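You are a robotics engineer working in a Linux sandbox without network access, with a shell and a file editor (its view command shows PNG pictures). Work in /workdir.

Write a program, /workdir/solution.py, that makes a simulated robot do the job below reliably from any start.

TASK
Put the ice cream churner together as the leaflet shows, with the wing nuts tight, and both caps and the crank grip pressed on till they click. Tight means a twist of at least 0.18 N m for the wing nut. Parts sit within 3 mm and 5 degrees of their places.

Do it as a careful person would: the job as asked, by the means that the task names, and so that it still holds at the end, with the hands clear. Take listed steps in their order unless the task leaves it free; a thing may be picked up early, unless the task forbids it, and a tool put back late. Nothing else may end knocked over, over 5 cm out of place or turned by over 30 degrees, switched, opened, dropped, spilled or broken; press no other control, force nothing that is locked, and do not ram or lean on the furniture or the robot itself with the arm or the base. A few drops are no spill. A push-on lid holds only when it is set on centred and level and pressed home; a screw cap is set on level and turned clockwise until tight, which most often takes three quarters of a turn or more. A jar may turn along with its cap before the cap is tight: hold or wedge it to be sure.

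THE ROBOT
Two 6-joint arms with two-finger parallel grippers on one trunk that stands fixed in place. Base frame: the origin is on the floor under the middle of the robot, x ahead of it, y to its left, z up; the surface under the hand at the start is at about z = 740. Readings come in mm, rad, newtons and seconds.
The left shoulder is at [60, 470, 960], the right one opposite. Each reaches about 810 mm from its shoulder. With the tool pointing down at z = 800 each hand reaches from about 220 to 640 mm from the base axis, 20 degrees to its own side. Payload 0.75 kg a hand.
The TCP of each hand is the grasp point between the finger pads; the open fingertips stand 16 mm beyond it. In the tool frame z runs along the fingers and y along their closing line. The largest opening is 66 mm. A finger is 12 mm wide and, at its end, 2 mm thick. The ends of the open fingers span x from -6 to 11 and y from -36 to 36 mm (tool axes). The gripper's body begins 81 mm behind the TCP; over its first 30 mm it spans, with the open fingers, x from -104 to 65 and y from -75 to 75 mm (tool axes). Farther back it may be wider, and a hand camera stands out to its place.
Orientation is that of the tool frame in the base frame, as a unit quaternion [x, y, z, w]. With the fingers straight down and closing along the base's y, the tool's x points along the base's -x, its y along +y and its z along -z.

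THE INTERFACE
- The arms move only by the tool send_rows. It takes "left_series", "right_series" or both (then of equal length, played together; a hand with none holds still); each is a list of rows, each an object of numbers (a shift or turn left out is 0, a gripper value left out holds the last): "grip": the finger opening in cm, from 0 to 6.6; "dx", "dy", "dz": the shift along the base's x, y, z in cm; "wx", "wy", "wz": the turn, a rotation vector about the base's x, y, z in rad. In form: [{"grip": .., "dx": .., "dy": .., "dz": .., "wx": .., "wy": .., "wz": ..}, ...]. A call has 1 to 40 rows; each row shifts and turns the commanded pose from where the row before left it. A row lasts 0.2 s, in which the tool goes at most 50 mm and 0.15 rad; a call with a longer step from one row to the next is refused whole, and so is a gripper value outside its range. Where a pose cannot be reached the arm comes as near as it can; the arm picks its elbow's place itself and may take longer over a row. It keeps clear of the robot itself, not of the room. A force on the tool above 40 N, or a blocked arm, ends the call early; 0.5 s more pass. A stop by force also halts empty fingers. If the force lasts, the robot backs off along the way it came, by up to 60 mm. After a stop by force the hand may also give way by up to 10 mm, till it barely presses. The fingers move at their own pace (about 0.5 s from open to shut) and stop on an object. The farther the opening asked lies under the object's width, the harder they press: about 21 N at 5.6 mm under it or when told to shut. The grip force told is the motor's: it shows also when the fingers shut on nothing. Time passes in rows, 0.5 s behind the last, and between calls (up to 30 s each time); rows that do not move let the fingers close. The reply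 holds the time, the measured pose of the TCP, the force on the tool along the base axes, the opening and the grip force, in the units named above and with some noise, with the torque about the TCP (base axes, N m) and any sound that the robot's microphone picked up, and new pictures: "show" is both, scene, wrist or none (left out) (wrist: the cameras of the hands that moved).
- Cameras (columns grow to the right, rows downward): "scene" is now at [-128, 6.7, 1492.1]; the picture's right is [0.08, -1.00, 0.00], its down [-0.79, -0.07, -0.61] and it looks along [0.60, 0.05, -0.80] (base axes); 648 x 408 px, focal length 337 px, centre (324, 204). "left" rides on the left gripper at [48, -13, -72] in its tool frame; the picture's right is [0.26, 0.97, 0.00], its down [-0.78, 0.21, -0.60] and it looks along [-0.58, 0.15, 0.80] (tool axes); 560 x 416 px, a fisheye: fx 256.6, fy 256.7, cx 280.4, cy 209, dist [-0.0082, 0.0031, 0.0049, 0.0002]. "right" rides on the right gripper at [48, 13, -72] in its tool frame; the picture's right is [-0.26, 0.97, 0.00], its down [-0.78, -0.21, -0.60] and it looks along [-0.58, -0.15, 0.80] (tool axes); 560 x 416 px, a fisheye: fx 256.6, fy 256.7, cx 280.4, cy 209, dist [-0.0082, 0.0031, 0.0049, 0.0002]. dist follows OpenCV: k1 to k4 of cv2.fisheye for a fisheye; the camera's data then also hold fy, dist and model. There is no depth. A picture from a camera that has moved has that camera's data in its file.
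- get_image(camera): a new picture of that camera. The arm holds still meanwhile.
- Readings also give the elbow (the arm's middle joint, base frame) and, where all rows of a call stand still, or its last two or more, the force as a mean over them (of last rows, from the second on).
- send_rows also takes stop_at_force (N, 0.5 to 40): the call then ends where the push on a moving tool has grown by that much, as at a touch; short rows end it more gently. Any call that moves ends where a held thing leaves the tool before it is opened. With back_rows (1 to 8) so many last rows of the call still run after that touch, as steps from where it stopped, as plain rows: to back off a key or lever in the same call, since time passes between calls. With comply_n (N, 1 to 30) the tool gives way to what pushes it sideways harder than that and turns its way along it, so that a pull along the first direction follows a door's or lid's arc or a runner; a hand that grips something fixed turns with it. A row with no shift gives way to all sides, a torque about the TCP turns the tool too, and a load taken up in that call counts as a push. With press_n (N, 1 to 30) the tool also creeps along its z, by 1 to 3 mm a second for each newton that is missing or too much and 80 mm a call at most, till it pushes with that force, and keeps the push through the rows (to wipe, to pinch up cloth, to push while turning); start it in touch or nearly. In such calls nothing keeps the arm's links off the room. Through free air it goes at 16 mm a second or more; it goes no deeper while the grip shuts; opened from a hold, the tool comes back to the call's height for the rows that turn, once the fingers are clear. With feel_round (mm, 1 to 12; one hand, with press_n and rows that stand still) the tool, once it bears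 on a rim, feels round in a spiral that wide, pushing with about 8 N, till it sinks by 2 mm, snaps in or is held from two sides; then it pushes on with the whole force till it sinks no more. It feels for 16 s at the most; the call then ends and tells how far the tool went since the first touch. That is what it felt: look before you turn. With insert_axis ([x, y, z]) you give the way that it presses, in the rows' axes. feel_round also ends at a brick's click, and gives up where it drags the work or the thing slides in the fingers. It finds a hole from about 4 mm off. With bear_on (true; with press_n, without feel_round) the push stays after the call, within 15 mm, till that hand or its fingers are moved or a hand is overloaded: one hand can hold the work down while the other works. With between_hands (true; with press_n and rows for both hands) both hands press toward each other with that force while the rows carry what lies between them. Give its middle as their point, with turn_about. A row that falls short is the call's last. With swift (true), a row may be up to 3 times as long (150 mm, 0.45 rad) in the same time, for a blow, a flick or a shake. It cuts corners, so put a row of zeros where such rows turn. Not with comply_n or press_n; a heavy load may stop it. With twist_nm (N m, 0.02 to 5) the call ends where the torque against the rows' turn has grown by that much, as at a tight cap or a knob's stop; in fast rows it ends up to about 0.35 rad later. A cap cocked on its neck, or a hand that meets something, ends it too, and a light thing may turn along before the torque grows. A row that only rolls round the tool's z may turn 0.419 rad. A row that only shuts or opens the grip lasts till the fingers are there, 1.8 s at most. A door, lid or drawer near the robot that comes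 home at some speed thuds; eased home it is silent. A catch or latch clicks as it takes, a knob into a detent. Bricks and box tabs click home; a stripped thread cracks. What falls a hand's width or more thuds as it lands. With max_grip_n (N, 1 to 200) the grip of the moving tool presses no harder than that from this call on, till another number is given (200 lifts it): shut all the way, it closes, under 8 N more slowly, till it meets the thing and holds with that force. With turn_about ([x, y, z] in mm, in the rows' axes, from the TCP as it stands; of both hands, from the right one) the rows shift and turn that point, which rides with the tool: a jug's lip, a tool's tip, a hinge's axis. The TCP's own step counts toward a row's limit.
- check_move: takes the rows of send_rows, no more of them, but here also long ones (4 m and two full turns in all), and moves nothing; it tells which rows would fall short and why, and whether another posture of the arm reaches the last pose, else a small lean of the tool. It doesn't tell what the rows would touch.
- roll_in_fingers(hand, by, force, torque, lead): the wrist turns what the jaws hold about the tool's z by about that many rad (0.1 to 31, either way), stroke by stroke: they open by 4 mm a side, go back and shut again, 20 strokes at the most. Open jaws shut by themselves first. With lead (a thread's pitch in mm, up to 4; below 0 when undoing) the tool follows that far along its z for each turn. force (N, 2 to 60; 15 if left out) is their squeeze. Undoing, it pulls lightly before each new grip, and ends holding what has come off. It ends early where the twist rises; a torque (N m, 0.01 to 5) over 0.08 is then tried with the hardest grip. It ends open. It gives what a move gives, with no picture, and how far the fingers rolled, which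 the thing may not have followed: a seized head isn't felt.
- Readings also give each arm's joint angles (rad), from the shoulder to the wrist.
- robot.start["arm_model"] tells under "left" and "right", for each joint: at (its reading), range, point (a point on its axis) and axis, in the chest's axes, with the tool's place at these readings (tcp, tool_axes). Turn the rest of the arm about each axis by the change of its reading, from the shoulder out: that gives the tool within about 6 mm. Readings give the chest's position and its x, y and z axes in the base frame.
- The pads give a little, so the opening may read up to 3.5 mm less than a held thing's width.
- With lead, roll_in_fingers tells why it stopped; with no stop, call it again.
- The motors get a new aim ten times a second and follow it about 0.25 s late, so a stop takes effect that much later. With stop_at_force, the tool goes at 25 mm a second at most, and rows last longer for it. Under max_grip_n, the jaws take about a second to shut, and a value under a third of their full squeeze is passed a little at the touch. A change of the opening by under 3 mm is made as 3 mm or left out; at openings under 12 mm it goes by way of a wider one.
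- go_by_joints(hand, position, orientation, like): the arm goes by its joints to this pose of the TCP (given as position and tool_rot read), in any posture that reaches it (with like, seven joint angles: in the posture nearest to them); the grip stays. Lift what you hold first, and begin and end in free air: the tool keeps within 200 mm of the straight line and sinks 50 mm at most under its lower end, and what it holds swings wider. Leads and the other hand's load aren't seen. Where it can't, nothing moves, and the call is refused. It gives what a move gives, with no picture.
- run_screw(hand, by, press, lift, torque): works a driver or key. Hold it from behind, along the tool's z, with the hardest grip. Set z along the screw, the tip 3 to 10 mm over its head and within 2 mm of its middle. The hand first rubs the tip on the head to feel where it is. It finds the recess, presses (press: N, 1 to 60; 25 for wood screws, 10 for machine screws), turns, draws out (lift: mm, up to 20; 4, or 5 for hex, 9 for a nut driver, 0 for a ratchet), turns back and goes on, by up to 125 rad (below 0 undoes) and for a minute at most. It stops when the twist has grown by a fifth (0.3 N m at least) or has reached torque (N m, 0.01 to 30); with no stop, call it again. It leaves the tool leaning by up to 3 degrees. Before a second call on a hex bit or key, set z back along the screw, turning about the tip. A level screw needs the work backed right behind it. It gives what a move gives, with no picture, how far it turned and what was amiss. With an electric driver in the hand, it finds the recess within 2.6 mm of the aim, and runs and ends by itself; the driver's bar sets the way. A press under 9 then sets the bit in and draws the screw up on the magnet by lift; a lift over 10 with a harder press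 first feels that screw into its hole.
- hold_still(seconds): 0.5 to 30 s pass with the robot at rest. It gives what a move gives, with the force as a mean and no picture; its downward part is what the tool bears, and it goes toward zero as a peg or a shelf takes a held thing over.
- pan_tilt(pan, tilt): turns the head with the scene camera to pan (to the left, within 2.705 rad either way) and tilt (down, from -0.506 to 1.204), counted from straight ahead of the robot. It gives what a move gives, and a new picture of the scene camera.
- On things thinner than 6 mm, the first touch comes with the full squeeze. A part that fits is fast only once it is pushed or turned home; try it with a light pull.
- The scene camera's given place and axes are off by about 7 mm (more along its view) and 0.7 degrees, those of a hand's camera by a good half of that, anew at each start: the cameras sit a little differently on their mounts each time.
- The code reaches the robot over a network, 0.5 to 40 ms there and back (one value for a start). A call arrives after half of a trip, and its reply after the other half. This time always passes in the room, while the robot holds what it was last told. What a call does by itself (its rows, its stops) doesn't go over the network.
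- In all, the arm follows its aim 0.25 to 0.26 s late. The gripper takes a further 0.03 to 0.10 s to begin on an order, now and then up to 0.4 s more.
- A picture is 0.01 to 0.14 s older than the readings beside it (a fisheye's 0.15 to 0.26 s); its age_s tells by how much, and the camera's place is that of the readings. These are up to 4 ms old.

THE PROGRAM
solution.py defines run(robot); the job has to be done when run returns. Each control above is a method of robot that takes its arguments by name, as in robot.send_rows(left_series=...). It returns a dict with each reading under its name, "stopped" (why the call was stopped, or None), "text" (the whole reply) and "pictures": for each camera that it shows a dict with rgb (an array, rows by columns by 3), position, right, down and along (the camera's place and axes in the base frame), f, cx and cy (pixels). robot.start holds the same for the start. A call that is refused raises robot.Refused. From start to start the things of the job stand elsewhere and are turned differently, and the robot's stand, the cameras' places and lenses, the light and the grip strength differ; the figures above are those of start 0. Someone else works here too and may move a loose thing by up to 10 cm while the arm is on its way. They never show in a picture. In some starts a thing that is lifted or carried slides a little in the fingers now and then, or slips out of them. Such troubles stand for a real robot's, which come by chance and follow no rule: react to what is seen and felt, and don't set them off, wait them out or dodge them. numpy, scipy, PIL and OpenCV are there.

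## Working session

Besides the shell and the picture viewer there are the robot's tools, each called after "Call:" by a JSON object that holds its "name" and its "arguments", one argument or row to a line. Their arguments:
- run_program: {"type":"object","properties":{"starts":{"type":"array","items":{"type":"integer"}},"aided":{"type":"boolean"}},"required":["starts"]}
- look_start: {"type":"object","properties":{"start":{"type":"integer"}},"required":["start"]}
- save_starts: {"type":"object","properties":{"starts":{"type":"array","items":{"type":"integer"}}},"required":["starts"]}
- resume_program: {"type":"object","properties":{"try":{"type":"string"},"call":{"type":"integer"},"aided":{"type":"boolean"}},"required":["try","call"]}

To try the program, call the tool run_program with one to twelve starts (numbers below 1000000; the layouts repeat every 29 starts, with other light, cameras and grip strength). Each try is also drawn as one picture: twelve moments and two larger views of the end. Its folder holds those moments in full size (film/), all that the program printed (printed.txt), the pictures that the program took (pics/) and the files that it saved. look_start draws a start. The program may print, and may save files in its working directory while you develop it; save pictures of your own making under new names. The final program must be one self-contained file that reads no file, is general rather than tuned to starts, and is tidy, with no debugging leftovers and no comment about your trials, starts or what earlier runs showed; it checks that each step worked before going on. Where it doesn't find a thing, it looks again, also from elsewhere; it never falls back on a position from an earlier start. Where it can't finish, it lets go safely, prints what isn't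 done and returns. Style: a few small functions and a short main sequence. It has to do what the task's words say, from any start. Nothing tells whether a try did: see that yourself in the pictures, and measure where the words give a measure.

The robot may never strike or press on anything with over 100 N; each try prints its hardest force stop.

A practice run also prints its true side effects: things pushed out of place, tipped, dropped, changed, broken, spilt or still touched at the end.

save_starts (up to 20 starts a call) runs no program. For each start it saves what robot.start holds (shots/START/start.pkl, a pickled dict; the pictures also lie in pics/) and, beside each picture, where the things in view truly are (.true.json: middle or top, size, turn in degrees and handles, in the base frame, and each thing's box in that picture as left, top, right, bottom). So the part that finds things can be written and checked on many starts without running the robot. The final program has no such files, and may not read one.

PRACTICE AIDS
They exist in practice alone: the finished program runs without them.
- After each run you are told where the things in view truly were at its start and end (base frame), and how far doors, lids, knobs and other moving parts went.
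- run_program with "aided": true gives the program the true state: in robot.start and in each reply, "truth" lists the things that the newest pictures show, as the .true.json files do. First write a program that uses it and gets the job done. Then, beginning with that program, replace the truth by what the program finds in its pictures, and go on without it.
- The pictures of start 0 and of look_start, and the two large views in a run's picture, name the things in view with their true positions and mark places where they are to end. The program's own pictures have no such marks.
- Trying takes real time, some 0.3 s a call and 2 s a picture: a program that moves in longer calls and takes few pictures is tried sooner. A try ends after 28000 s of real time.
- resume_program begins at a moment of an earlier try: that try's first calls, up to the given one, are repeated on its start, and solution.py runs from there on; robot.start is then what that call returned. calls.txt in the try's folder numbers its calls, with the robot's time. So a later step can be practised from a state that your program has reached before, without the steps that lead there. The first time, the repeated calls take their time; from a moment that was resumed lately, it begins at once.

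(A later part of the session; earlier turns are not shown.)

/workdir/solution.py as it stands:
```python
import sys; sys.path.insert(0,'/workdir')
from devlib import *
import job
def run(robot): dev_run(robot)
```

Call:
{"name": "run_program", "arguments": {
  "starts": [0,1,2,9]
}}

```text
start 0: the program ran to its end; ended at 1136 s after 499 calls; force stops 0; side effects: ch bridge is still touched; ch nut0 is still touched; picture: runs/037_start0/film.png
truly, at the start (base frame, mm): churn tub middle [432.0, 101.0, 823.0], turned -90.0 degrees; cold pack middle [655.0, 193.0, 789.0], turned 162.0 degrees; cold pack middle [770.0, 472.0, 789.0], turned -169.0 degrees; cold pack middle [491.0, 572.0, 789.0], turned -153.0 degrees; cold pack middle [588.0, 169.0, 789.0], turned 170.0 degrees; churn can middle [502.0, 346.0, 797.0], turned -82.0 degrees; churn dasher middle [350.0, 462.0, 826.0], turned 91.0 degrees; churn lid middle [366.0, 297.0, 753.0], turned 64.0 degrees; churn bridge middle [554.0, -147.0, 759.0], turned 25.0 degrees; small gear middle [396.0, -352.0, 750.0], turned -146.0 degrees; large gear middle [589.0, 26.0, 754.0], turned -114.0 degrees; wing nut middle [320.0, -70.0, 746.0], turned 26.0 degrees; wing nut middle [382.0, -83.0, 746.0], turned 90.0 degrees; white shaft cap middle [269.0, -311.0, 748.0], turned 175.0 degrees; black axle cap middle [537.0, -74.0, 748.0], turned -143.0 degrees; wooden crank grip middle [429.0, -286.0, 749.0], turned 154.0 degrees
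truly, at the end (base frame, mm): churn tub middle [304.0, -25.0, 823.0], turned -27.0 degrees; cold pack middle [353.0, -8.0, 801.0], turned 18.0 degrees; cold pack middle [321.0, -73.0, 801.0], turned -72.0 degrees; cold pack middle [288.0, 24.0, 801.0], turned 108.0 degrees; cold pack middle [255.0, -42.0, 801.0], turned -162.0 degrees; churn can middle [304.0, -25.0, 809.0], turned -114.0 degrees; churn dasher middle [304.0, -25.0, 842.0], turned -27.0 degrees; churn lid middle [303.0, -25.0, 875.0], turned 159.0 degrees; churn bridge middle [292.0, -50.0, 905.0], turned -27.0 degrees; small gear middle [396.0, -352.0, 750.0], turned -146.0 degrees; large gear middle [589.0, 26.0, 754.0], turned -114.0 degrees; wing nut middle [224.0, 16.0, 912.0], turned 172.0 degrees; wing nut middle [365.0, -211.0, 746.0], turned -52.0 degrees; white shaft cap middle [269.0, -311.0, 748.0], turned 175.0 degrees; black axle cap middle [537.0, -74.0, 748.0], turned -143.0 degrees; wooden crank grip middle [429.0, -286.0, 749.0], turned 154.0 degrees
 1
  see 423 can 0.54 [ 0.8   0.12 -0.14 -0.03 -0.02  0.  ]
  over 70 [-0.92  1.24 67.73  0.32  0.23 -0.02]
  sink 60 [-0.16 -0.3  62.23 -0.12 -0.03 -0.2 ] [-3.3, 5.1, -1.6]
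  sink 30 [-0.59 -0.39 31.97  0.01  0.05 -0.38] [-1.9, 3.2, -1.5]
  sink 0 [-1.24 -0.97  2.62 -0.15  0.2  -0.23] [-1.0, 2.5, -2.1]
  sink -0.5 [-1.26 -1.09  2.13 -0.21  0.22 -0.21] [-3.3, 4.7, -1.8]
  hold 432 0.64 [-0.08  0.05 -0.43  1.24 -0.36  0.81] 24.9
  home [-1.45 -0.82  1.7   1.08 -0.1   0.6 ]
  churner 0.52 [-0.07 -0.04  0.15  0.01  0.    0.09] 1
  see 436 lid 0.61 [-1.58 -0.73  2.31  0.06  0.06  0.01]
saved s6 call 436
real 975 s
carry 436 bridge right 1.37 [ 552.64 -153.    758.54]
  see 440 bridge 0.7 [ 0.21  0.94  0.41 -0.24 -0.05  0.07]
  shut 29.6 30 [-0.06 -0.67  1.7 ] 21.2
  hold 446 0.7 [-0.26  0.29 -0.12  0.28 -0.12  0.07] 29.6
  hold 448 0.62 [-0.08  0.36 -0.64  0.12  0.41  0.23] 29.6
  hold 450 0.55 [ 0.11 -0.23  0.28 -0.28 -0.32 -0.16] 29.6
  hold 452 0.59 [-0.09 -0.11  0.12  0.09  0.11  0.04] 29.6
  churner 0.55 [ 1.54  0.14  0.11  0.02 -0.01  0.19] 1
  see 452 tub 0.54 [ 0.14  0.18  0.51  0.11 -0.08  0.09]
  over 42 [-0.1  -0.32 41.7   0.06 -0.06 -0.06]
  sink 32 [-1.28 -0.75 33.1  -0.08  0.17  0.02] [-2.1, -3.7, -2.0]
  sink 10 [-0.02  0.98 10.25 -0.04  0.22  0.01] [-0.1, 1.0, 0.7]
  sink 1 [ 0.18  0.66  1.31 -0.15  0.18  0.02] [0.7, 0.1, -1.2]
  sink -0.5 [ 0.17  0.62 -0.21  0.02  0.08  0.02] [1.0, 1.7, -2.1]
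  hold 460 0.58 [ 0.12 -0.01 -0.29 -0.24 -0.02 -0.26] 29.6
  home [ 0.29  0.61 -0.49 -0.22  0.06 -0.24]
  churner 0.37 [-0.18  0.21 -0.12  0.    0.   -0.19] 2
  see 464 bridge 0.39 [-0.73 -0.74  0.33  4.76 -2.68  0.28]
saved s7 call 464
real 1034 s
carry 464 nut right 0.34 [ 414.11 -452.1   750.37]
  see 467 nut 0.61 [-0.04 -0.99 -0.01 -2.7   0.17  0.67]
  shut 12.5 14 [ 0.64 -0.72  0.5 ] 21.1
  hold 475 0.62 [ 0.4  -0.38 -0.43  0.55  0.03 -0.64] 12.7
  hold 477 0.62 [ 0.71 -0.49  0.77  0.01 -1.94 -0.31] 12.5
  hold 479 0.63 [-1.02 -0.25 -1.7  -2.05  7.44 -1.11] 12.3
  hold 481 0.69 [ 0.15 -0.36  0.37 -0.11 -0.51  0.03] 12.3
  churner 0.48 [-0.77 -0.16 -0.13 -0.02  0.04 -0.59] 2
  see 481 bridge 0.53 [ 0.45  0.33  0.06  1.51 -0.87  0.19]
  over 12 [-0.37 -0.2  13.66  0.   -0.06 -0.08]
  hold 488 0.55 [ -0.09  -0.75  -2.59 -10.01   0.77   9.39] 12.2
  started [ 1.1  -0.55  4.02]
  churner 0.53 [ 0.48 -1.15 -0.09 -0.    0.01 -0.33] 1
  see 492 nut 0.63 [-0.08 -0.19 -0.06 -0.6   0.17  0.76]
Trying again: the nut is not on its stud. @ 499
GAVE UP (dev limit)

start 1: the program ran to its end; ended at 2081 s after 814 calls; force stops 0; side effects: none; picture: runs/037_start1/film.png
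truly, at the start (base frame, mm): churn tub middle [531.0, 101.0, 823.0], turned -5.0 degrees; cold pack middle [629.0, 233.0, 789.0], turned 81.0 degrees; cold pack middle [463.0, 249.0, 789.0], turned 58.0 degrees; cold pack middle [637.0, 294.0, 789.0], turned 98.0 degrees; cold pack middle [345.0, 186.0, 789.0], turned -178.0 degrees; churn can middle [612.0, 392.0, 797.0], turned 139.0 degrees; churn dasher middle [474.0, 413.0, 826.0], turned 74.0 degrees; churn lid middle [302.0, 370.0, 753.0], turned -112.0 degrees; churn bridge middle [594.0, -124.0, 773.0], turned 108.0 degrees; small gear middle [344.0, -239.0, 750.0], turned 169.0 degrees; large gear middle [345.0, 63.0, 754.0], turned -105.0 degrees; wing nut middle [402.0, -294.0, 746.0], turned 2.0 degrees; wing nut middle [448.0, -370.0, 746.0], turned 165.0 degrees; white shaft cap middle [263.0, -312.0, 748.0], turned -72.0 degrees; black axle cap middle [312.0, -323.0, 748.0], turned 47.0 degrees; wooden crank grip middle [474.0, -62.0, 749.0], turned -174.0 degrees
truly, at the end (base frame, mm): churn tub middle [319.0, -36.0, 823.0], turned -31.0 degrees; cold pack middle [333.0, -86.0, 801.0], turned -74.0 degrees; cold pack middle [368.0, -21.0, 801.0], turned 16.0 degrees; cold pack middle [270.0, -50.0, 801.0], turned -165.0 degrees; cold pack middle [307.0, 14.0, 801.0], turned 104.0 degrees; churn can middle [320.0, -36.0, 809.0], turned 84.0 degrees; churn dasher middle [320.0, -36.0, 842.0], turned -34.0 degrees; churn lid middle [319.0, -36.0, 874.0], turned 4.0 degrees; churn bridge middle [335.0, -12.0, 905.0], turned 149.0 degrees; small gear middle [344.0, -239.0, 750.0], turned 169.0 degrees; large gear middle [477.0, 575.0, 754.0], turned 78.0 degrees; wing nut middle [405.0,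 -306.0, 746.0], turned 4.0 degrees; wing nut middle [397.0, -82.0, 913.0], turned -113.0 degrees; white shaft cap middle [263.0, -312.0, 748.0], turned -72.0 degrees; black axle cap middle [312.0, -323.0, 748.0], turned 47.0 degrees; wooden crank grip middle [428.0, -222.0, 763.0], turned 149.0 degrees
er 0.42 [-0.22  0.91  0.53  0.03 -0.01 -0.27] 4
stock [('large gear', 0.52), ('small gear', 0.58), ('rest', 0.7), ('grip', 0.54), ('white cap', 0.55), ('black cap', 0.62), ('nut', 0.6), ('nut', 0.6)]
carry 655 nut right 0.55 [ 294.39 -460.34  749.19]
  see 658 nut 0.58 [ 0.58  0.21  0.46  0.44  0.25 -1.08]
  shut 13.0 14 [ 0.84 -0.08 -0.63] 28.2
  hold 664 0.6 [-0.17 -0.66 -0.14 -1.   -0.64  0.03] 13.0
  hold 666 0.58 [ 0.13  0.42 -2.81  1.27 -0.97 -5.75] 12.2
  hold 668 0.6 [-0.09  0.08  0.12  0.08  0.7  -0.05] 12.2
  hold 670 0.57 [ 0.14  0.18 -0.06  0.59 -0.85  0.03] 12.2
  churner 0.46 [-0.1  -1.01 -0.02 -0.01 -0.    0.22] 2
  see 670 bridge 0.45 [-0.09 -0.48 -1.08 -1.72  0.12  0.33]
Trying again: out of reach. @ 671
  churner 0.44 [ 0.3   0.54  0.32 -0.01 -0.03 -0.45] 4
stock [('large gear', 0.47), ('small gear', 0.63), ('rest', 0.71), ('grip', 0.54), ('white cap', 0.59), ('black cap', 0.6), ('nut', 0.56), ('nut', 0.74)]
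carry 717 nut right 0.56 [ 293.58 -460.3   748.72]
  see 720 nut 0.6 [ 0.83  0.35  0.71  0.4   0.35 -0.93]
  shut 13.0 14 [-0.37  0.8  -0.59] 27.7
  hold 726 0.57 [ 0.19  0.35 -0.77  0.95 -0.36 -0.33] 13.0
  hold 729 0.58 [ 0.74 -0.36  1.23 -0.31 -0.34 -0.15] 13.0
  hold 731 0.65 [ 0.24  0.03 -1.88  2.22  0.49 -2.03] 12.5
  hold 733 0.6 [-0.44  0.25 -0.76  0.33 -0.18 -0.13] 12.5
  churner 0.42 [-0.83  0.41 -0.11 -0.01  0.01  0.41] 2
  see 733 bridge 0.43 [-0.59  1.35  1.79 -0.03  0.55 -0.32]
  over 12 [-0.21 -0.21 11.14  0.07  0.03 -0.05]
  hold 738 0.6 [-0.27  0.39 -0.51  2.73  0.22  3.81] 12.2
  started [ 1.32 -1.44  3.07]
  over 12 [ 0.1   1.98 12.33  0.23 -0.08 -0.05]
  hold 746 0.59 [-0.39  0.54 -1.85  1.53  2.84  2.15] 11.6
  started [1.23 1.78 7.48]
  over 12 [-0.12  0.3  13.31  0.09 -0.1   0.1 ]
Trying again: stopped in row 7 (right hand): the held thing left the tool; the commanded pose is now the measured one. @ 753
  churner 0.41 [-0.9   0.2   0.13  0.    0.   -0.39] 4
stock [('large gear', 0.47), ('small gear', 0.61), ('rest', 0.7), ('grip', 0.54), ('white cap', 0.6), ('black cap', 0.59), ('nut', 0.24), ('nut', 0.68)]
carry 794 nut right 40.45 [ 399.08 -293.29  746.65]
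  see 797 nut 0.51 [ 0.77  0.03 -0.72 -0.92 -0.5   0.43]
  shut 13.3 20 [-0.07  0.8   1.01] 6.7
Trying again: the fingers missed the nut. @ 803
carry 806 nut right 40.44 [ 399.94 -293.27  746.1 ]
  see 809 nut 0.56 [ 0.07 -4.83  0.29  0.1  -0.49  0.94]
  shut 12.5 20 [ 0.61 -0.34  0.88] 5.6
Trying again: the fingers missed the nut. @ 814
GAVE UP (dev limit)

start 2: the program ran to its end; ended at 2135 s after 819 calls; force stops 1, the hardest at 40 N; side effects: none; picture: runs/037_start2/film.png
truly, at the start (base frame, mm): churn tub middle [547.0, 116.0, 823.0], turned 19.0 degrees; cold pack middle [562.0, 582.0, 789.0], turned 172.0 degrees; cold pack middle [611.0, 423.0, 789.0], turned -52.0 degrees; cold pack middle [542.0, 318.0, 789.0], turned 104.0 degrees; cold pack middle [698.0, 319.0, 789.0], turned -98.0 degrees; churn can middle [455.0, 523.0, 797.0], turned 147.0 degrees; churn dasher middle [340.0, 195.0, 826.0], turned 167.0 degrees; churn lid middle [366.0, 335.0, 753.0], turned -100.0 degrees; churn bridge middle [592.0, -180.0, 773.0], turned 84.0 degrees; small gear middle [322.0, -21.0, 750.0], turned 109.0 degrees; large gear middle [472.0, -283.0, 754.0], turned -176.0 degrees; wing nut middle [365.0, -402.0, 746.0], turned 56.0 degrees; wing nut middle [355.0, -155.0, 746.0], turned -162.0 degrees; white shaft cap middle [299.0, -337.0, 748.0], turned -116.0 degrees; black axle cap middle [340.0, 92.0, 748.0], turned -74.0 degrees; wooden crank grip middle [441.0, -150.0, 749.0], turned 93.0 degrees
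truly, at the end (base frame, mm): churn tub middle [417.0, -224.0, 823.0], turned 77.0 degrees; cold pack middle [371.0, -249.0, 801.0], turned -152.0 degrees; cold pack middle [442.0, -269.0, 801.0], turned -60.0 degrees; cold pack middle [389.0, -182.0, 801.0], turned 123.0 degrees; cold pack middle [460.0, -198.0, 801.0], turned 31.0 degrees; churn can middle [417.0, -225.0, 809.0], turned -71.0 degrees; churn dasher middle [416.0, -225.0, 842.0], turned -13.0 degrees; churn lid middle [417.0, -225.0, 873.0], turned -111.0 degrees; churn bridge middle [389.0, -218.0, 904.0], turned -103.0 degrees; small gear middle [467.0, -403.0, 750.0], turned -32.0 degrees; large gear middle [510.0, -304.0, 754.0], turned 166.0 degrees; wing nut middle [365.0, -402.0, 746.0], turned 56.0 degrees; wing nut middle [396.0, -312.0, 913.0], turned 110.0 degrees; white shaft cap middle [299.0, -337.0, 748.0], turned -116.0 degrees; black axle cap middle [340.0, 92.0, 748.0], turned -74.0 degrees; wooden crank grip middle [569.0, -392.0, 763.0], turned -105.0 degrees
0.08  0.19] 12.4
  hold 604 0.65 [-0.16 -0.17  0.05 -0.43  0.35 -0.01] 12.4
  hold 606 0.7 [-0.33 -0.16  0.49  0.14  0.47 -0.21] 12.4
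  churner 0.44 [ 0.97  1.17 -0.14  0.02  0.03  0.37] 2
  see 606 bridge 0.42 [ 1.25 -0.47  1.42  0.77 -1.43 -0.65]
  over 12 [ 0.02  0.39 11.82 -0.07 -0.16  0.24]
  hold 611 0.44 [-1.73 -2.91 -3.63 -7.86  8.89 -1.78] 12.2
  started [-0.26 -5.1   3.72]
  churner 0.51 [-0.37 -2.19 -0.03  0.01 -0.01  0.71] 1
  see 615 nut 0.42 [ 0.12 -0.43  0.19 -0.46  1.42  0.86]
Trying again: the nut is not on its stud. @ 621
  churner 0.44 [-1.51  1.52  0.32 -0.02 -0.01 -1.17] 4
stock [('small gear', 0.6), ('grip', 0.51), ('white cap', 0.57), ('black cap', 0.48), ('nut', 0.6), ('rest', 0.62), ('large gear', 0.53), ('nut', 0.58)]
carry 661 nut right 0.23 [ 420.17 -307.87  913.6 ]
  see 664 nut 0.69 [ 0.48 -0.52 -0.28 -0.25  0.57  0.5 ]
  shut 12.9 14 [0.89 0.46 0.06] 25.1
Trying again: stopped in row 5 (right hand): the held thing left the tool; the commanded pose is now the measured one. @ 669
  churner 0.44 [-2.48 -1.39  0.13  0.01 -0.   -2.25] 4
stock [('small gear', 0.59), ('grip', 0.69), ('white cap', 0.58), ('black cap', 0.52), ('nut', 0.62), ('rest', 0.65), ('large gear', 0.64), ('nut', 0.62)]
carry 710 nut right 0.23 [ 413.82 -308.05  913.24]
  see 713 nut 0.71 [ 0.9  -1.13  0.29  0.52  0.24 -0.22]
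  shut 12.7 14 [ 0.83 -0.36  0.43] 25.2
Trying again: stopped in row 4 (right hand): the held thing left the tool; the commanded pose is now the measured one. @ 719
  churner 0.46 [ -0.24  -0.52   0.35  -0.01  -0.03 179.57] 4
stock [('small gear', 0.63), ('grip', 0.71), ('white cap', 0.55), ('black cap', 0.51), ('nut', 0.62), ('rest', 0.62), ('large gear', 0.67), ('nut', 0.6)]
carry 760 nut right 0.23 [ 413.54 -308.68  913.39]
  see 763 nut 0.7 [ 0.74 -0.89  0.23  0.17 -0.12 -0.66]
  shut 12.7 14 [0.28 0.28 0.42] 25.3
Trying again: stopped in row 5 (right hand): the held thing left the tool; the commanded pose is now the measured one. @ 769
  churner 0.41 [ -2.04  -0.78   0.05  -0.     0.02 178.05] 4
stock [('small gear', 0.58), ('grip', 0.49), ('white cap', 0.52), ('black cap', 0.48), ('nut', 0.56), ('rest', 0.63), ('large gear', 0.57), ('nut', 0.56)]
carry 810 nut right 0.23 [ 409.05 -309.75  913.81]
  see 813 nut 0.69 [ 0.07 -0.34  0.01 -0.27  0.59 -1.63]
  shut 12.7 14 [-0.15  0.27  0.72] 24.3
Trying again: stopped in row 5 (right hand): the held thing left the tool; the commanded pose is now the measured one. @ 819
GAVE UP (dev limit)

start 9: the program ran to its end; ended at 2091 s after 776 calls; force stops 0; side effects: none; picture: runs/037_start9/film.png
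truly, at the start (base frame, mm): churn tub middle [432.0, -54.0, 823.0], turned -87.0 degrees; cold pack middle [496.0, 380.0, 789.0], turned -11.0 degrees; cold pack middle [443.0, 156.0, 789.0], turned -85.0 degrees; cold pack middle [591.0, -36.0, 789.0], turned 173.0 degrees; cold pack middle [283.0, -25.0, 789.0], turned -157.0 degrees; churn can middle [337.0, 398.0, 797.0], turned -14.0 degrees; churn dasher middle [575.0, 129.0, 826.0], turned 163.0 degrees; churn lid middle [325.0, 217.0, 753.0], turned 94.0 degrees; churn bridge middle [475.0, -367.0, 759.0], turned 93.0 degrees; small gear middle [572.0, -162.0, 750.0], turned -3.0 degrees; large gear middle [346.0, -241.0, 754.0], turned 168.0 degrees; wing nut middle [551.0, -219.0, 746.0], turned 172.0 degrees; wing nut middle [259.0, -188.0, 746.0], turned -102.0 degrees; white shaft cap middle [259.0, -273.0, 748.0], turned 109.0 degrees; black axle cap middle [325.0, -393.0, 748.0], turned 180.0 degrees; wooden crank grip middle [260.0, -111.0, 749.0], turned -82.0 degrees
truly, at the end (base frame, mm): churn tub middle [320.0, -50.0, 823.0], turned -39.0 degrees; cold pack middle [314.0, 1.0, 801.0], turned 96.0 degrees; cold pack middle [269.0, -54.0, 801.0], turned -175.0 degrees; cold pack middle [372.0, -43.0, 801.0], turned 7.0 degrees; cold pack middle [326.0, -101.0, 801.0], turned -84.0 degrees; churn can middle [320.0, -50.0, 810.0], turned 85.0 degrees; churn dasher middle [320.0, -50.0, 842.0], turned 141.0 degrees; churn lid middle [320.0, -49.0, 874.0], turned 165.0 degrees; churn bridge middle [338.0, -28.0, 904.0], turned 141.0 degrees; small gear middle [572.0, -162.0, 750.0], turned -3.0 degrees; large gear middle [346.0, -241.0, 754.0], turned 168.0 degrees; wing nut middle [396.0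, -546.0, 746.0], turned 126.0 degrees; wing nut middle [601.0, -532.0, 746.0], turned -32.0 degrees; white shaft cap middle [259.0, -273.0, 748.0], turned 109.0 degrees; black axle cap middle [325.0, -393.0, 748.0], turned 180.0 degrees; wooden crank grip middle [538.0, 491.0, 750.0], turned -29.0 degrees
58  758.47]
  see 659 bridge 0.65 [ 1.1   0.19 -0.56 -0.15 -1.36  0.07]
  shut 29.4 30 [-0.8  -0.51  0.29] 33.0
  hold 665 0.53 [ 0.29 -0.48 -0.04 -0.1   0.75 -0.17] 29.4
  hold 667 0.56 [ 0.07 -0.08 -0.34  0.14  0.23  0.05] 29.4
  hold 669 0.52 [-0.23  0.05  0.11 -0.2  -0.36 -0.15] 29.4
  hold 671 0.49 [ 0.15  0.11 -0.31  0.02 -0.23 -0.01] 29.4
  churner 0.35 [ 0.16  0.37 -0.16  0.01 -0.    0.31] 2
  see 671 tub 0.38 [-0.48 -0.19 -0.17 -0.07  0.05 -0.11]
Trying again: the tub is not where it was. @ 671
  churner 0.43 [ 0.01  0.21 -0.01 -0.   -0.02 -0.06] 4
stock [('large gear', 0.58), ('bridge', 0.65), ('small gear', 0.5), ('rest', 0.57), ('black cap', 0.57), ('nut', 0.45), ('grip', 0.5), ('white cap', 0.55), ('nut', 0.45)]
carry 716 bridge right 0.29 [ 478.45 -369.77  759.17]
  see 719 bridge 0.69 [ 1.61 -0.16 -1.19 -0.24 -2.11 -0.01]
  shut 29.4 30 [0.04 0.3  1.02] 32.9
  hold 725 0.52 [ 0.26  0.48 -0.39 -0.14  0.7  -0.  ] 29.4
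  hold 727 0.57 [-0.07 -0.06 -0.01 -0.53  0.56  0.05] 29.4
  hold 729 0.55 [-0.08  0.02 -0.18  0.1  -0.27 -0.09] 29.4
  hold 731 0.56 [ 0.36  0.06 -0.63  0.29 -0.23  0.01] 29.4
  churner 0.33 [-0.14  0.04 -0.09  0.    0.02  0.16] 2
  see 731 tub 0.38 [-0.62 -0.19 -0.19 -0.06  0.09 -0.11]
  over 42 [-0.42 -0.37 41.94 -0.02  0.01  0.29]
  sink 32 [-0.81 -1.29 32.01 -0.32  0.45 -0.08] [-0.2, 0.6, -2.2]
  sink 10 [ 0.83 -0.31 11.12  0.11 -0.08 -0.01] [3.4, 4.2, 0.8]
  sink 1 [ 1.15  0.25  1.18  0.25  0.01 -0.01] [4.2, 6.2, -0.8]
  sink -0.5 [ 1.26  0.07  1.5   0.21  0.01 -0.07] [-3.0, -5.0, -4.3]
  hold 738 0.58 [-0.34 -0.4   3.6  -5.65  4.1  -0.03] 29.4
  home [ 1.15 -0.02  4.64 -5.37  4.01 -0.09]
  sink -0.5 [ 1.48  0.35 -1.69 -0.09  0.04 -0.17] [1.1, 1.3, -2.3]
  hold 740 0.58 [ 0.12 -0.1  -0.15  0.3   0.    0.06] 29.4
  home [ 1.6   0.26 -1.84  0.21  0.04 -0.11]
  churner 0.38 [ 0.57 -0.41 -0.44 -0.02  0.01 -0.02] 2
  see 744 bridge 0.41 [ 0.69  0.57 -2.55  0.52 -0.71 -0.12]
saved s7 call 744
real 1865 s
carry 744 nut right 19.37 [ 554.34 -219.31  747.6 ]
  see 748 nut 0.71 [ 0.13 -0.62 -0.73 -0.36  0.04 -1.18]
  shut 33.0 34 [ 0.28 -0.04  0.61] 8.0
  hold 754 0.49 [-0.34 -1.2  -2.38  1.86 -0.71 -2.35] 33.0
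  hold 756 0.55 [ 1.05  0.31  1.32 -2.38 -3.64  3.08] 33.0
  see 765 nut 0.45 [ 0.44 -0.6   0.38 -0.57  1.1   0.  ]
carry 765 nut right 8.65 [ 396.05 -532.99  747.71]
  see 768 nut 0.48 [-0.13 -1.09 -0.63  2.63  3.03  2.73]
  shut 6.9 34 [0.52 0.49 2.03] 19.2
Trying again: the fingers missed the nut. @ 776
GAVE UP (dev limit)
```

```bash
cd /workdir
for s in 0 1; do echo "=== $s"; grep -v "^  hold\|  sink\|  over\|  churner\|^real\|  see\|stroke" runs/037_start$s/printed.txt | cut -c1-230 | head -120; done
```

```text
=== 0
saved s call 39
things [('tub', 0.46), ('pack', 0.56), ('pack', 0.59), ('pack', 0.44), ('pack', 0.49), ('large gear', 0.48), ('lid', 0.58), ('bridge', 0.72), ('can', 0.46), ('dasher', 0.53), ('small gear', 0.56), ('rest', 0.67), ('grip', 0.63), (
site [310. -30.] 2.61 ['nut', 'nut']
carry 39 nut right 32.19 [319.89 -73.95 745.73]
  shut 33.4 34 [0.63 0.26 1.93] 5.1
site [310. -30.] 2.61 ['nut']
carry 60 nut right 34.46 [381.39 -86.9  746.04]
  shut 33.1 34 [-0.68  0.95  0.56] 4.9
Trying again: the nut sits askew in the fingers. @ 72
site [310. -30.] 2.61 ['nut']
carry 80 nut right 34.46 [383.69 -84.5  748.58]
  shut 32.7 34 [0.36 1.02 0.5 ] 4.7
Trying again: the nut sits askew in the fingers. @ 89
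site [310. -30.] 2.61 ['nut']
carry 97 nut right 34.46 [384.43 -82.34 748.95]
  shut 33.1 34 [ 0.62 -0.46  0.69] 4.8
site [310. -30.] 2.61 []
drag 10 0 0.28
  shut 7.4 9 [-0.56  0.82 -0.25] 21.3
  dragged [ 6.73  6.16 -5.47  0.02  0.    0.01]
site [310. -30.] 2.63 []
drag 10 1 0.11
  shut 7.4 9 [-0.21 -0.37 -0.48] 21.3
  dragged [0.22 2.67 0.02 0.01 0.   0.  ]
site [308.65 -27.88] 2.64 []
carry 150 pack left 0.26 [497.84 566.97 789.5 ]
  shut 21.7 21 [-0.67 -0.63 -0.99] 21.3
  home [-1.46  0.02  0.45  0.35  0.47  0.06]
saved s0 call 178
carry 178 pack left 4.88 [589.96 163.01 789.5 ]
  shut 25.1 21 [-0.7  -0.44 -0.85] 21.0
Trying again: the fingers missed the pack. @ 187
carry 190 pack left 4.88 [590.02 161.79 789.1 ]
  shut 25.3 21 [ 0.47 -0.31  0.39] 20.7
Trying again: the fingers missed the pack. @ 198
carry 201 pack left 4.89 [591.45 161.3  789.01]
  shut 25.1 21 [-1.07 -0.23  0.07] 20.5
Trying again: the fingers missed the pack. @ 209
carry 212 pack left 4.9 [592.6  160.85 788.55]
  shut 21.7 21 [0.45 0.98 0.15] 21.6
  push [-1.19  2.01 68.94  0.93  0.29 -0.17]
  home [-1.2  -3.71  1.04 -0.59  0.16 -0.17]
saved s1 call 237
carry 237 pack left 9.03 [656.59 185.88 789.5 ]
  shut 22.6 21 [ 0.24 -0.85  1.29] 17.9
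  push [-4.48  3.13 68.42  0.97  0.62 -0.35]
  home [-0.52  1.84  2.41  0.13  0.62 -0.54]
saved s2 call 269
carry 269 pack left 15.92 [775.14 463.77 789.5 ]
  shut 32.5 21 [-0.77  0.23  0.33] 20.4
Trying again: the fingers missed the pack. @ 279
carry 282 pack left 15.91 [776.27 462.96 788.79]
  shut 31.0 21 [0.17 0.67 0.2 ] 21.2
Trying again: the fingers missed the pack. @ 293
carry 296 pack left 15.28 [777.22 464.68 788.78]
Trying again: the pack lies otherwise than thought. @ 299
carry 302 pack left 13.81 [779.58 464.63 788.82]
  shut 21.5 21 [0.12 0.3  2.03] 20.7
carry 322 pack right 1.0 [442.6  -59.75 790.21]
  shut 21.7 21 [-0.02 -0.15 -0.64] 21.4
  home [-0.11  1.22  1.11  0.31  0.11  0.04]
saved s3 call 349
carry 349 can left 0.3 [506.05 340.89 797.5 ]
  shut 2.1 2 [ 1.13 -0.33  0.19] 20.3
  home [-0.46 -0.55  0.2   0.09 -0.09  0.03]
saved s4 call 376
carry 376 dasher left 0.51 [355.18 458.38 826.  ]
  shut 8.7 10 [ 1.38  0.18 -0.33] 21.0
  home [ 1.79 -1.28  0.56  0.05 -0.11  0.13]
saved s5 call 406
carry 406 lid left 0.34 [369.57 293.14 753.  ]
  shut 24.9 25.4 [ 0.73 -0.89  0.1 ] 21.5
  home [-1.45 -0.82  1.7   1.08 -0.1   0.6 ]
saved s6 call 436
carry 436 bridge right 1.37 [ 552.64 -153.    758.54]
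  shut 29.6 30 [-0.06 -0.67  1.7 ] 21.2
  home [ 0.29  0.61 -0.49 -0.22  0.06 -0.24]
saved s7 call 464
carry 464 nut right 0.34 [ 414.11 -452.1   750.37]
  shut 12.5 14 [ 0.64 -0.72  0.5 ] 21.1
  started [ 1.1  -0.55  4.02]
Trying again: the nut is not on its stud. @ 499
GAVE UP (dev limit)
=== 1
saved s call 39
things [('tub', 0.46), ('pack', 0.57), ('pack', 0.51), ('pack', 0.53), ('pack', 0.56), ('large gear', 0.64), ('lid', 0.61), ('bridge', 0.59), ('can', 0.37), ('dasher', 0.51), ('small gear', 0.61), ('rest', 0.62), ('grip', 0.58), (
site [310. -40.] -0.54 ['large gear', 'grip']
carry 39 large gear left 28.41 [343.13  64.16 754.  ]
  shut 19.7 21 [ 0.78 -0.19  1.84] 28.1
site [310. -40.] -0.54 ['grip']
carry 59 grip right 30.12 [472.33 -62.26 749.5 ]
  shut 17.7 19 [-0.24  0.39  1.36] 28.4
site [310. -40.] -0.54 []
drag 10 0 0.19
  shut 7.5 9 [0.72 0.3  0.12] 27.8
  dragged [ 6.4   7.27 -3.93  0.01  0.    0.03]
site [310. -30.] -0.51 []
drag 10 1 0.11
  shut 7.5 9 [ 0.52 -0.54 -0.8 ] 28.2
  dragged [ 6.59 -2.45 -0.01  0.    0.   -0.01]
site [318.2  -34.75] -0.54 []
carry 109 pack left 0.25 [343.91 187.07 789.5 ]
  shut 21.5 21 [ 0.68 -0.39  0.16] 27.8
  home [-0.96  0.01 -0.28  0.27  0.18 -0.2 ]
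saved s0 call 135
carry 135 pack left 0.51 [462.33 249.74 789.5 ]
  shut 21.5 21 [ 0.82 -0.46  0.3 ] 27.7
  push [-5.06  3.23 62.64  1.22  0.97 -0.18]
  home [-1.28  2.21  1.34  1.41  0.65  0.19]
saved s1 call 159
carry 159 pack left 5.24 [636.4 294.3 789.5]
  shut 21.5 21 [ 0.55 -0.33  1.13] 27.9
carry 180 pack left 0.72 [391.4  264.29 788.99]
  shut 21.5 21 [-0.02  0.56  0.11] 28.3
  home [-0.14 -1.54  1.35 -0.02 -0.09  0.27]
saved s2 call 209
carry 209 pack left 5.92 [628.18 233.14 789.5 ]
  shut 21.5 21 [-0.58  0.05 -0.71] 28.4
carry 229 pack right 1.13 [431.01  89.54 789.13]
  shut 21.8 21 [-0.9  -0.28 -0.62] 27.9
  home [ 1.49  0.41  0.67 -0.21 -0.5   0.03]
saved s3 call 261
carry 261 can left 0.34 [610.5  391.86 797.5 ]
  shut 2.3 2 [-1.23  0.15 -1.5 ] 28.0
  home [-0.58  3.03  1.44  1.08  0.38  0.19]
saved s4 call 290
carry 290 dasher left 0.5 [474.14 413.58 826.  ]
  shut 8.7 10 [ 0.5  -0.41  1.15] 28.0
  push [-2.62  2.02 98.74  0.93  0.56 -0.03]
  home [ 0.72 -0.89  0.82  0.13 -0.09 -1.03]
saved s5 call 318
carry 318 lid left 0.41 [301.08 370.77 753.  ]
  shut 24.9 25.4 [0.97 0.12 0.47] 28.3
  push [-0.68  1.97 57.86  0.93  0.51 -0.15]
  push [-0.66  1.3   1.61  0.36  0.28 -0.01]
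  home [ 0.2  -0.01  0.47  0.87  0.24  0.59]
saved s6 call 350
carry 350 bridge right 0.77 [ 591.65 -124.2   771.81]
  shut 29.6 30 [-0.11  0.31  2.02] 28.2
  push [ 1.69 -1.53 14.02 -0.38 -0.15 -0.18]
  home [-0.17  0.45  0.46  0.71 -0.8   0.01]
saved s7 call 384
carry 384 nut right 8.69 [ 445.65 -370.12  745.88]
  shut 33.3 34 [0.51 0.71 1.49] 6.0
carry 407 nut right 0.56 [ 294.8  -459.59  750.15]
  shut 12.8 14 [ 0.19  0.   -0.56] 28.2
Trying again: the bridge is not where it was. @ 422
stock [('large gear', 0.47), ('small gear', 0.62), ('rest', 0.68), ('grip', 0.52), ('white cap', 0.55), ('black cap', 0.61), ('nut', 0.58), ('nut', 0.64)]
carry 467 nut right 0.54 [ 291.91 -459.46  749.63]
  shut 12.8 14 [ 0.86  0.16 -0.4 ] 27.9
Trying again: the bridge is not where it was. @ 484
stock [('large gear', 0.5), ('small gear', 0.62), ('rest', 0.71), ('grip', 0.56), ('white cap', 0.6), ('black cap', 0.59), ('nut', 0.56), ('nut', 0.72)]
carry 530 nut right 0.59 [ 291.32 -459.7   748.59]
  shut 12.8 14 [-0.09  0.11  0.31] 28.6
Trying again: out of reach. @ 546
stock [('large gear', 0.44), ('small gear', 0.62), ('rest', 0.67), ('grip', 0.56), ('white cap', 0.62), ('black cap', 0.59), ('nut', 0.57), ('nut', 0.69)]
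carry 592 nut right 0.62 [ 292.96 -460.42  748.82]
  shut 12.8 14 [ 0.35 -0.39  1.11] 28.3
Trying again: out of reach. @ 609
stock [('large gear', 0.52), ('small gear', 0.58), ('rest', 0.7), ('grip', 0.54), ('white cap', 0.55), ('black cap', 0.62), ('nut', 0.6), ('nut', 0.6)]
carry 655 nut right 0.55 [ 294.39 -460.34  749.19]
  shut 13.0 14 [ 0.84 -0.08 -0.63] 28.2
Trying again: out of reach. @ 671
stock [('large gear', 0.47), ('small gear', 0.63), ('rest', 0.71), ('grip', 0.54), ('white cap', 0.59), ('black cap', 0.6), ('nut', 0.56), ('nut', 0.74)]
carry 717 nut right 0.56 [ 293.58 -460.3   748.72]
  shut 13.0 14 [-0.37  0.8  -0.59] 27.7
  started [ 1.32 -1.44  3.07]
  started [1.23 1.78 7.48]
Trying again: stopped in row 7 (right hand): the held thing left the tool; the commanded pose is now the measured one. @ 753
stock [('large gear', 0.47), ('small gear', 0.61), ('rest', 0.7), ('grip', 0.54), ('white cap', 0.6), ('black cap', 0.59), ('nut', 0.24), ('nut', 0.68)]
carry 794 nut right 40.45 [ 399.08 -293.29  746.65]
  shut 13.3 20 [-0.07  0.8   1.01] 6.7
Trying again: the fingers missed the nut. @ 803
carry 806 nut right 40.44 [ 399.94 -293.27  746.1 ]
  shut 12.5 20 [ 0.61 -0.34  0.88] 5.6
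Trying again: the fingers missed the nut. @ 814
GAVE UP (dev limit)
```

```bash
cd /workdir && ls && wc -l src/*.py
```

```text
__pycache__
c1.py
c10.py
c11.py
c12.py
c13.py
c14.py
c15.py
c2.py
c3.py
c4.py
c5.py
c6.py
c7.py
c8.py
c9.py
calib.py
crop.py
d1.py
d2.py
dev.py
dev2.py
devlib.py
g1.py
g2.py
k1.py
k2.py
kin.py
layouts.py
mdl.py
mont.py
p1.py
p2.py
p3.py
pics
plt.py
q.py
runs
shots
solution.py
src
start0
surv.py
t1.py
t2.py
t3.py
t4.py
t5.py
t6.py
t7.py
t8.py
t9.py
tab.py
tmp
tru.py
undist.py
v.py
  165 src/arm.py
  223 src/bench.py
  120 src/fit.py
   93 src/geom.py
   34 src/hand.py
  251 src/job.py
   61 src/kine.py
   61 src/parts.py
  256 src/plan.py
  158 src/shapes.py
  167 src/things.py
  110 src/tune.py
  107 src/view.py
 1806 total
```

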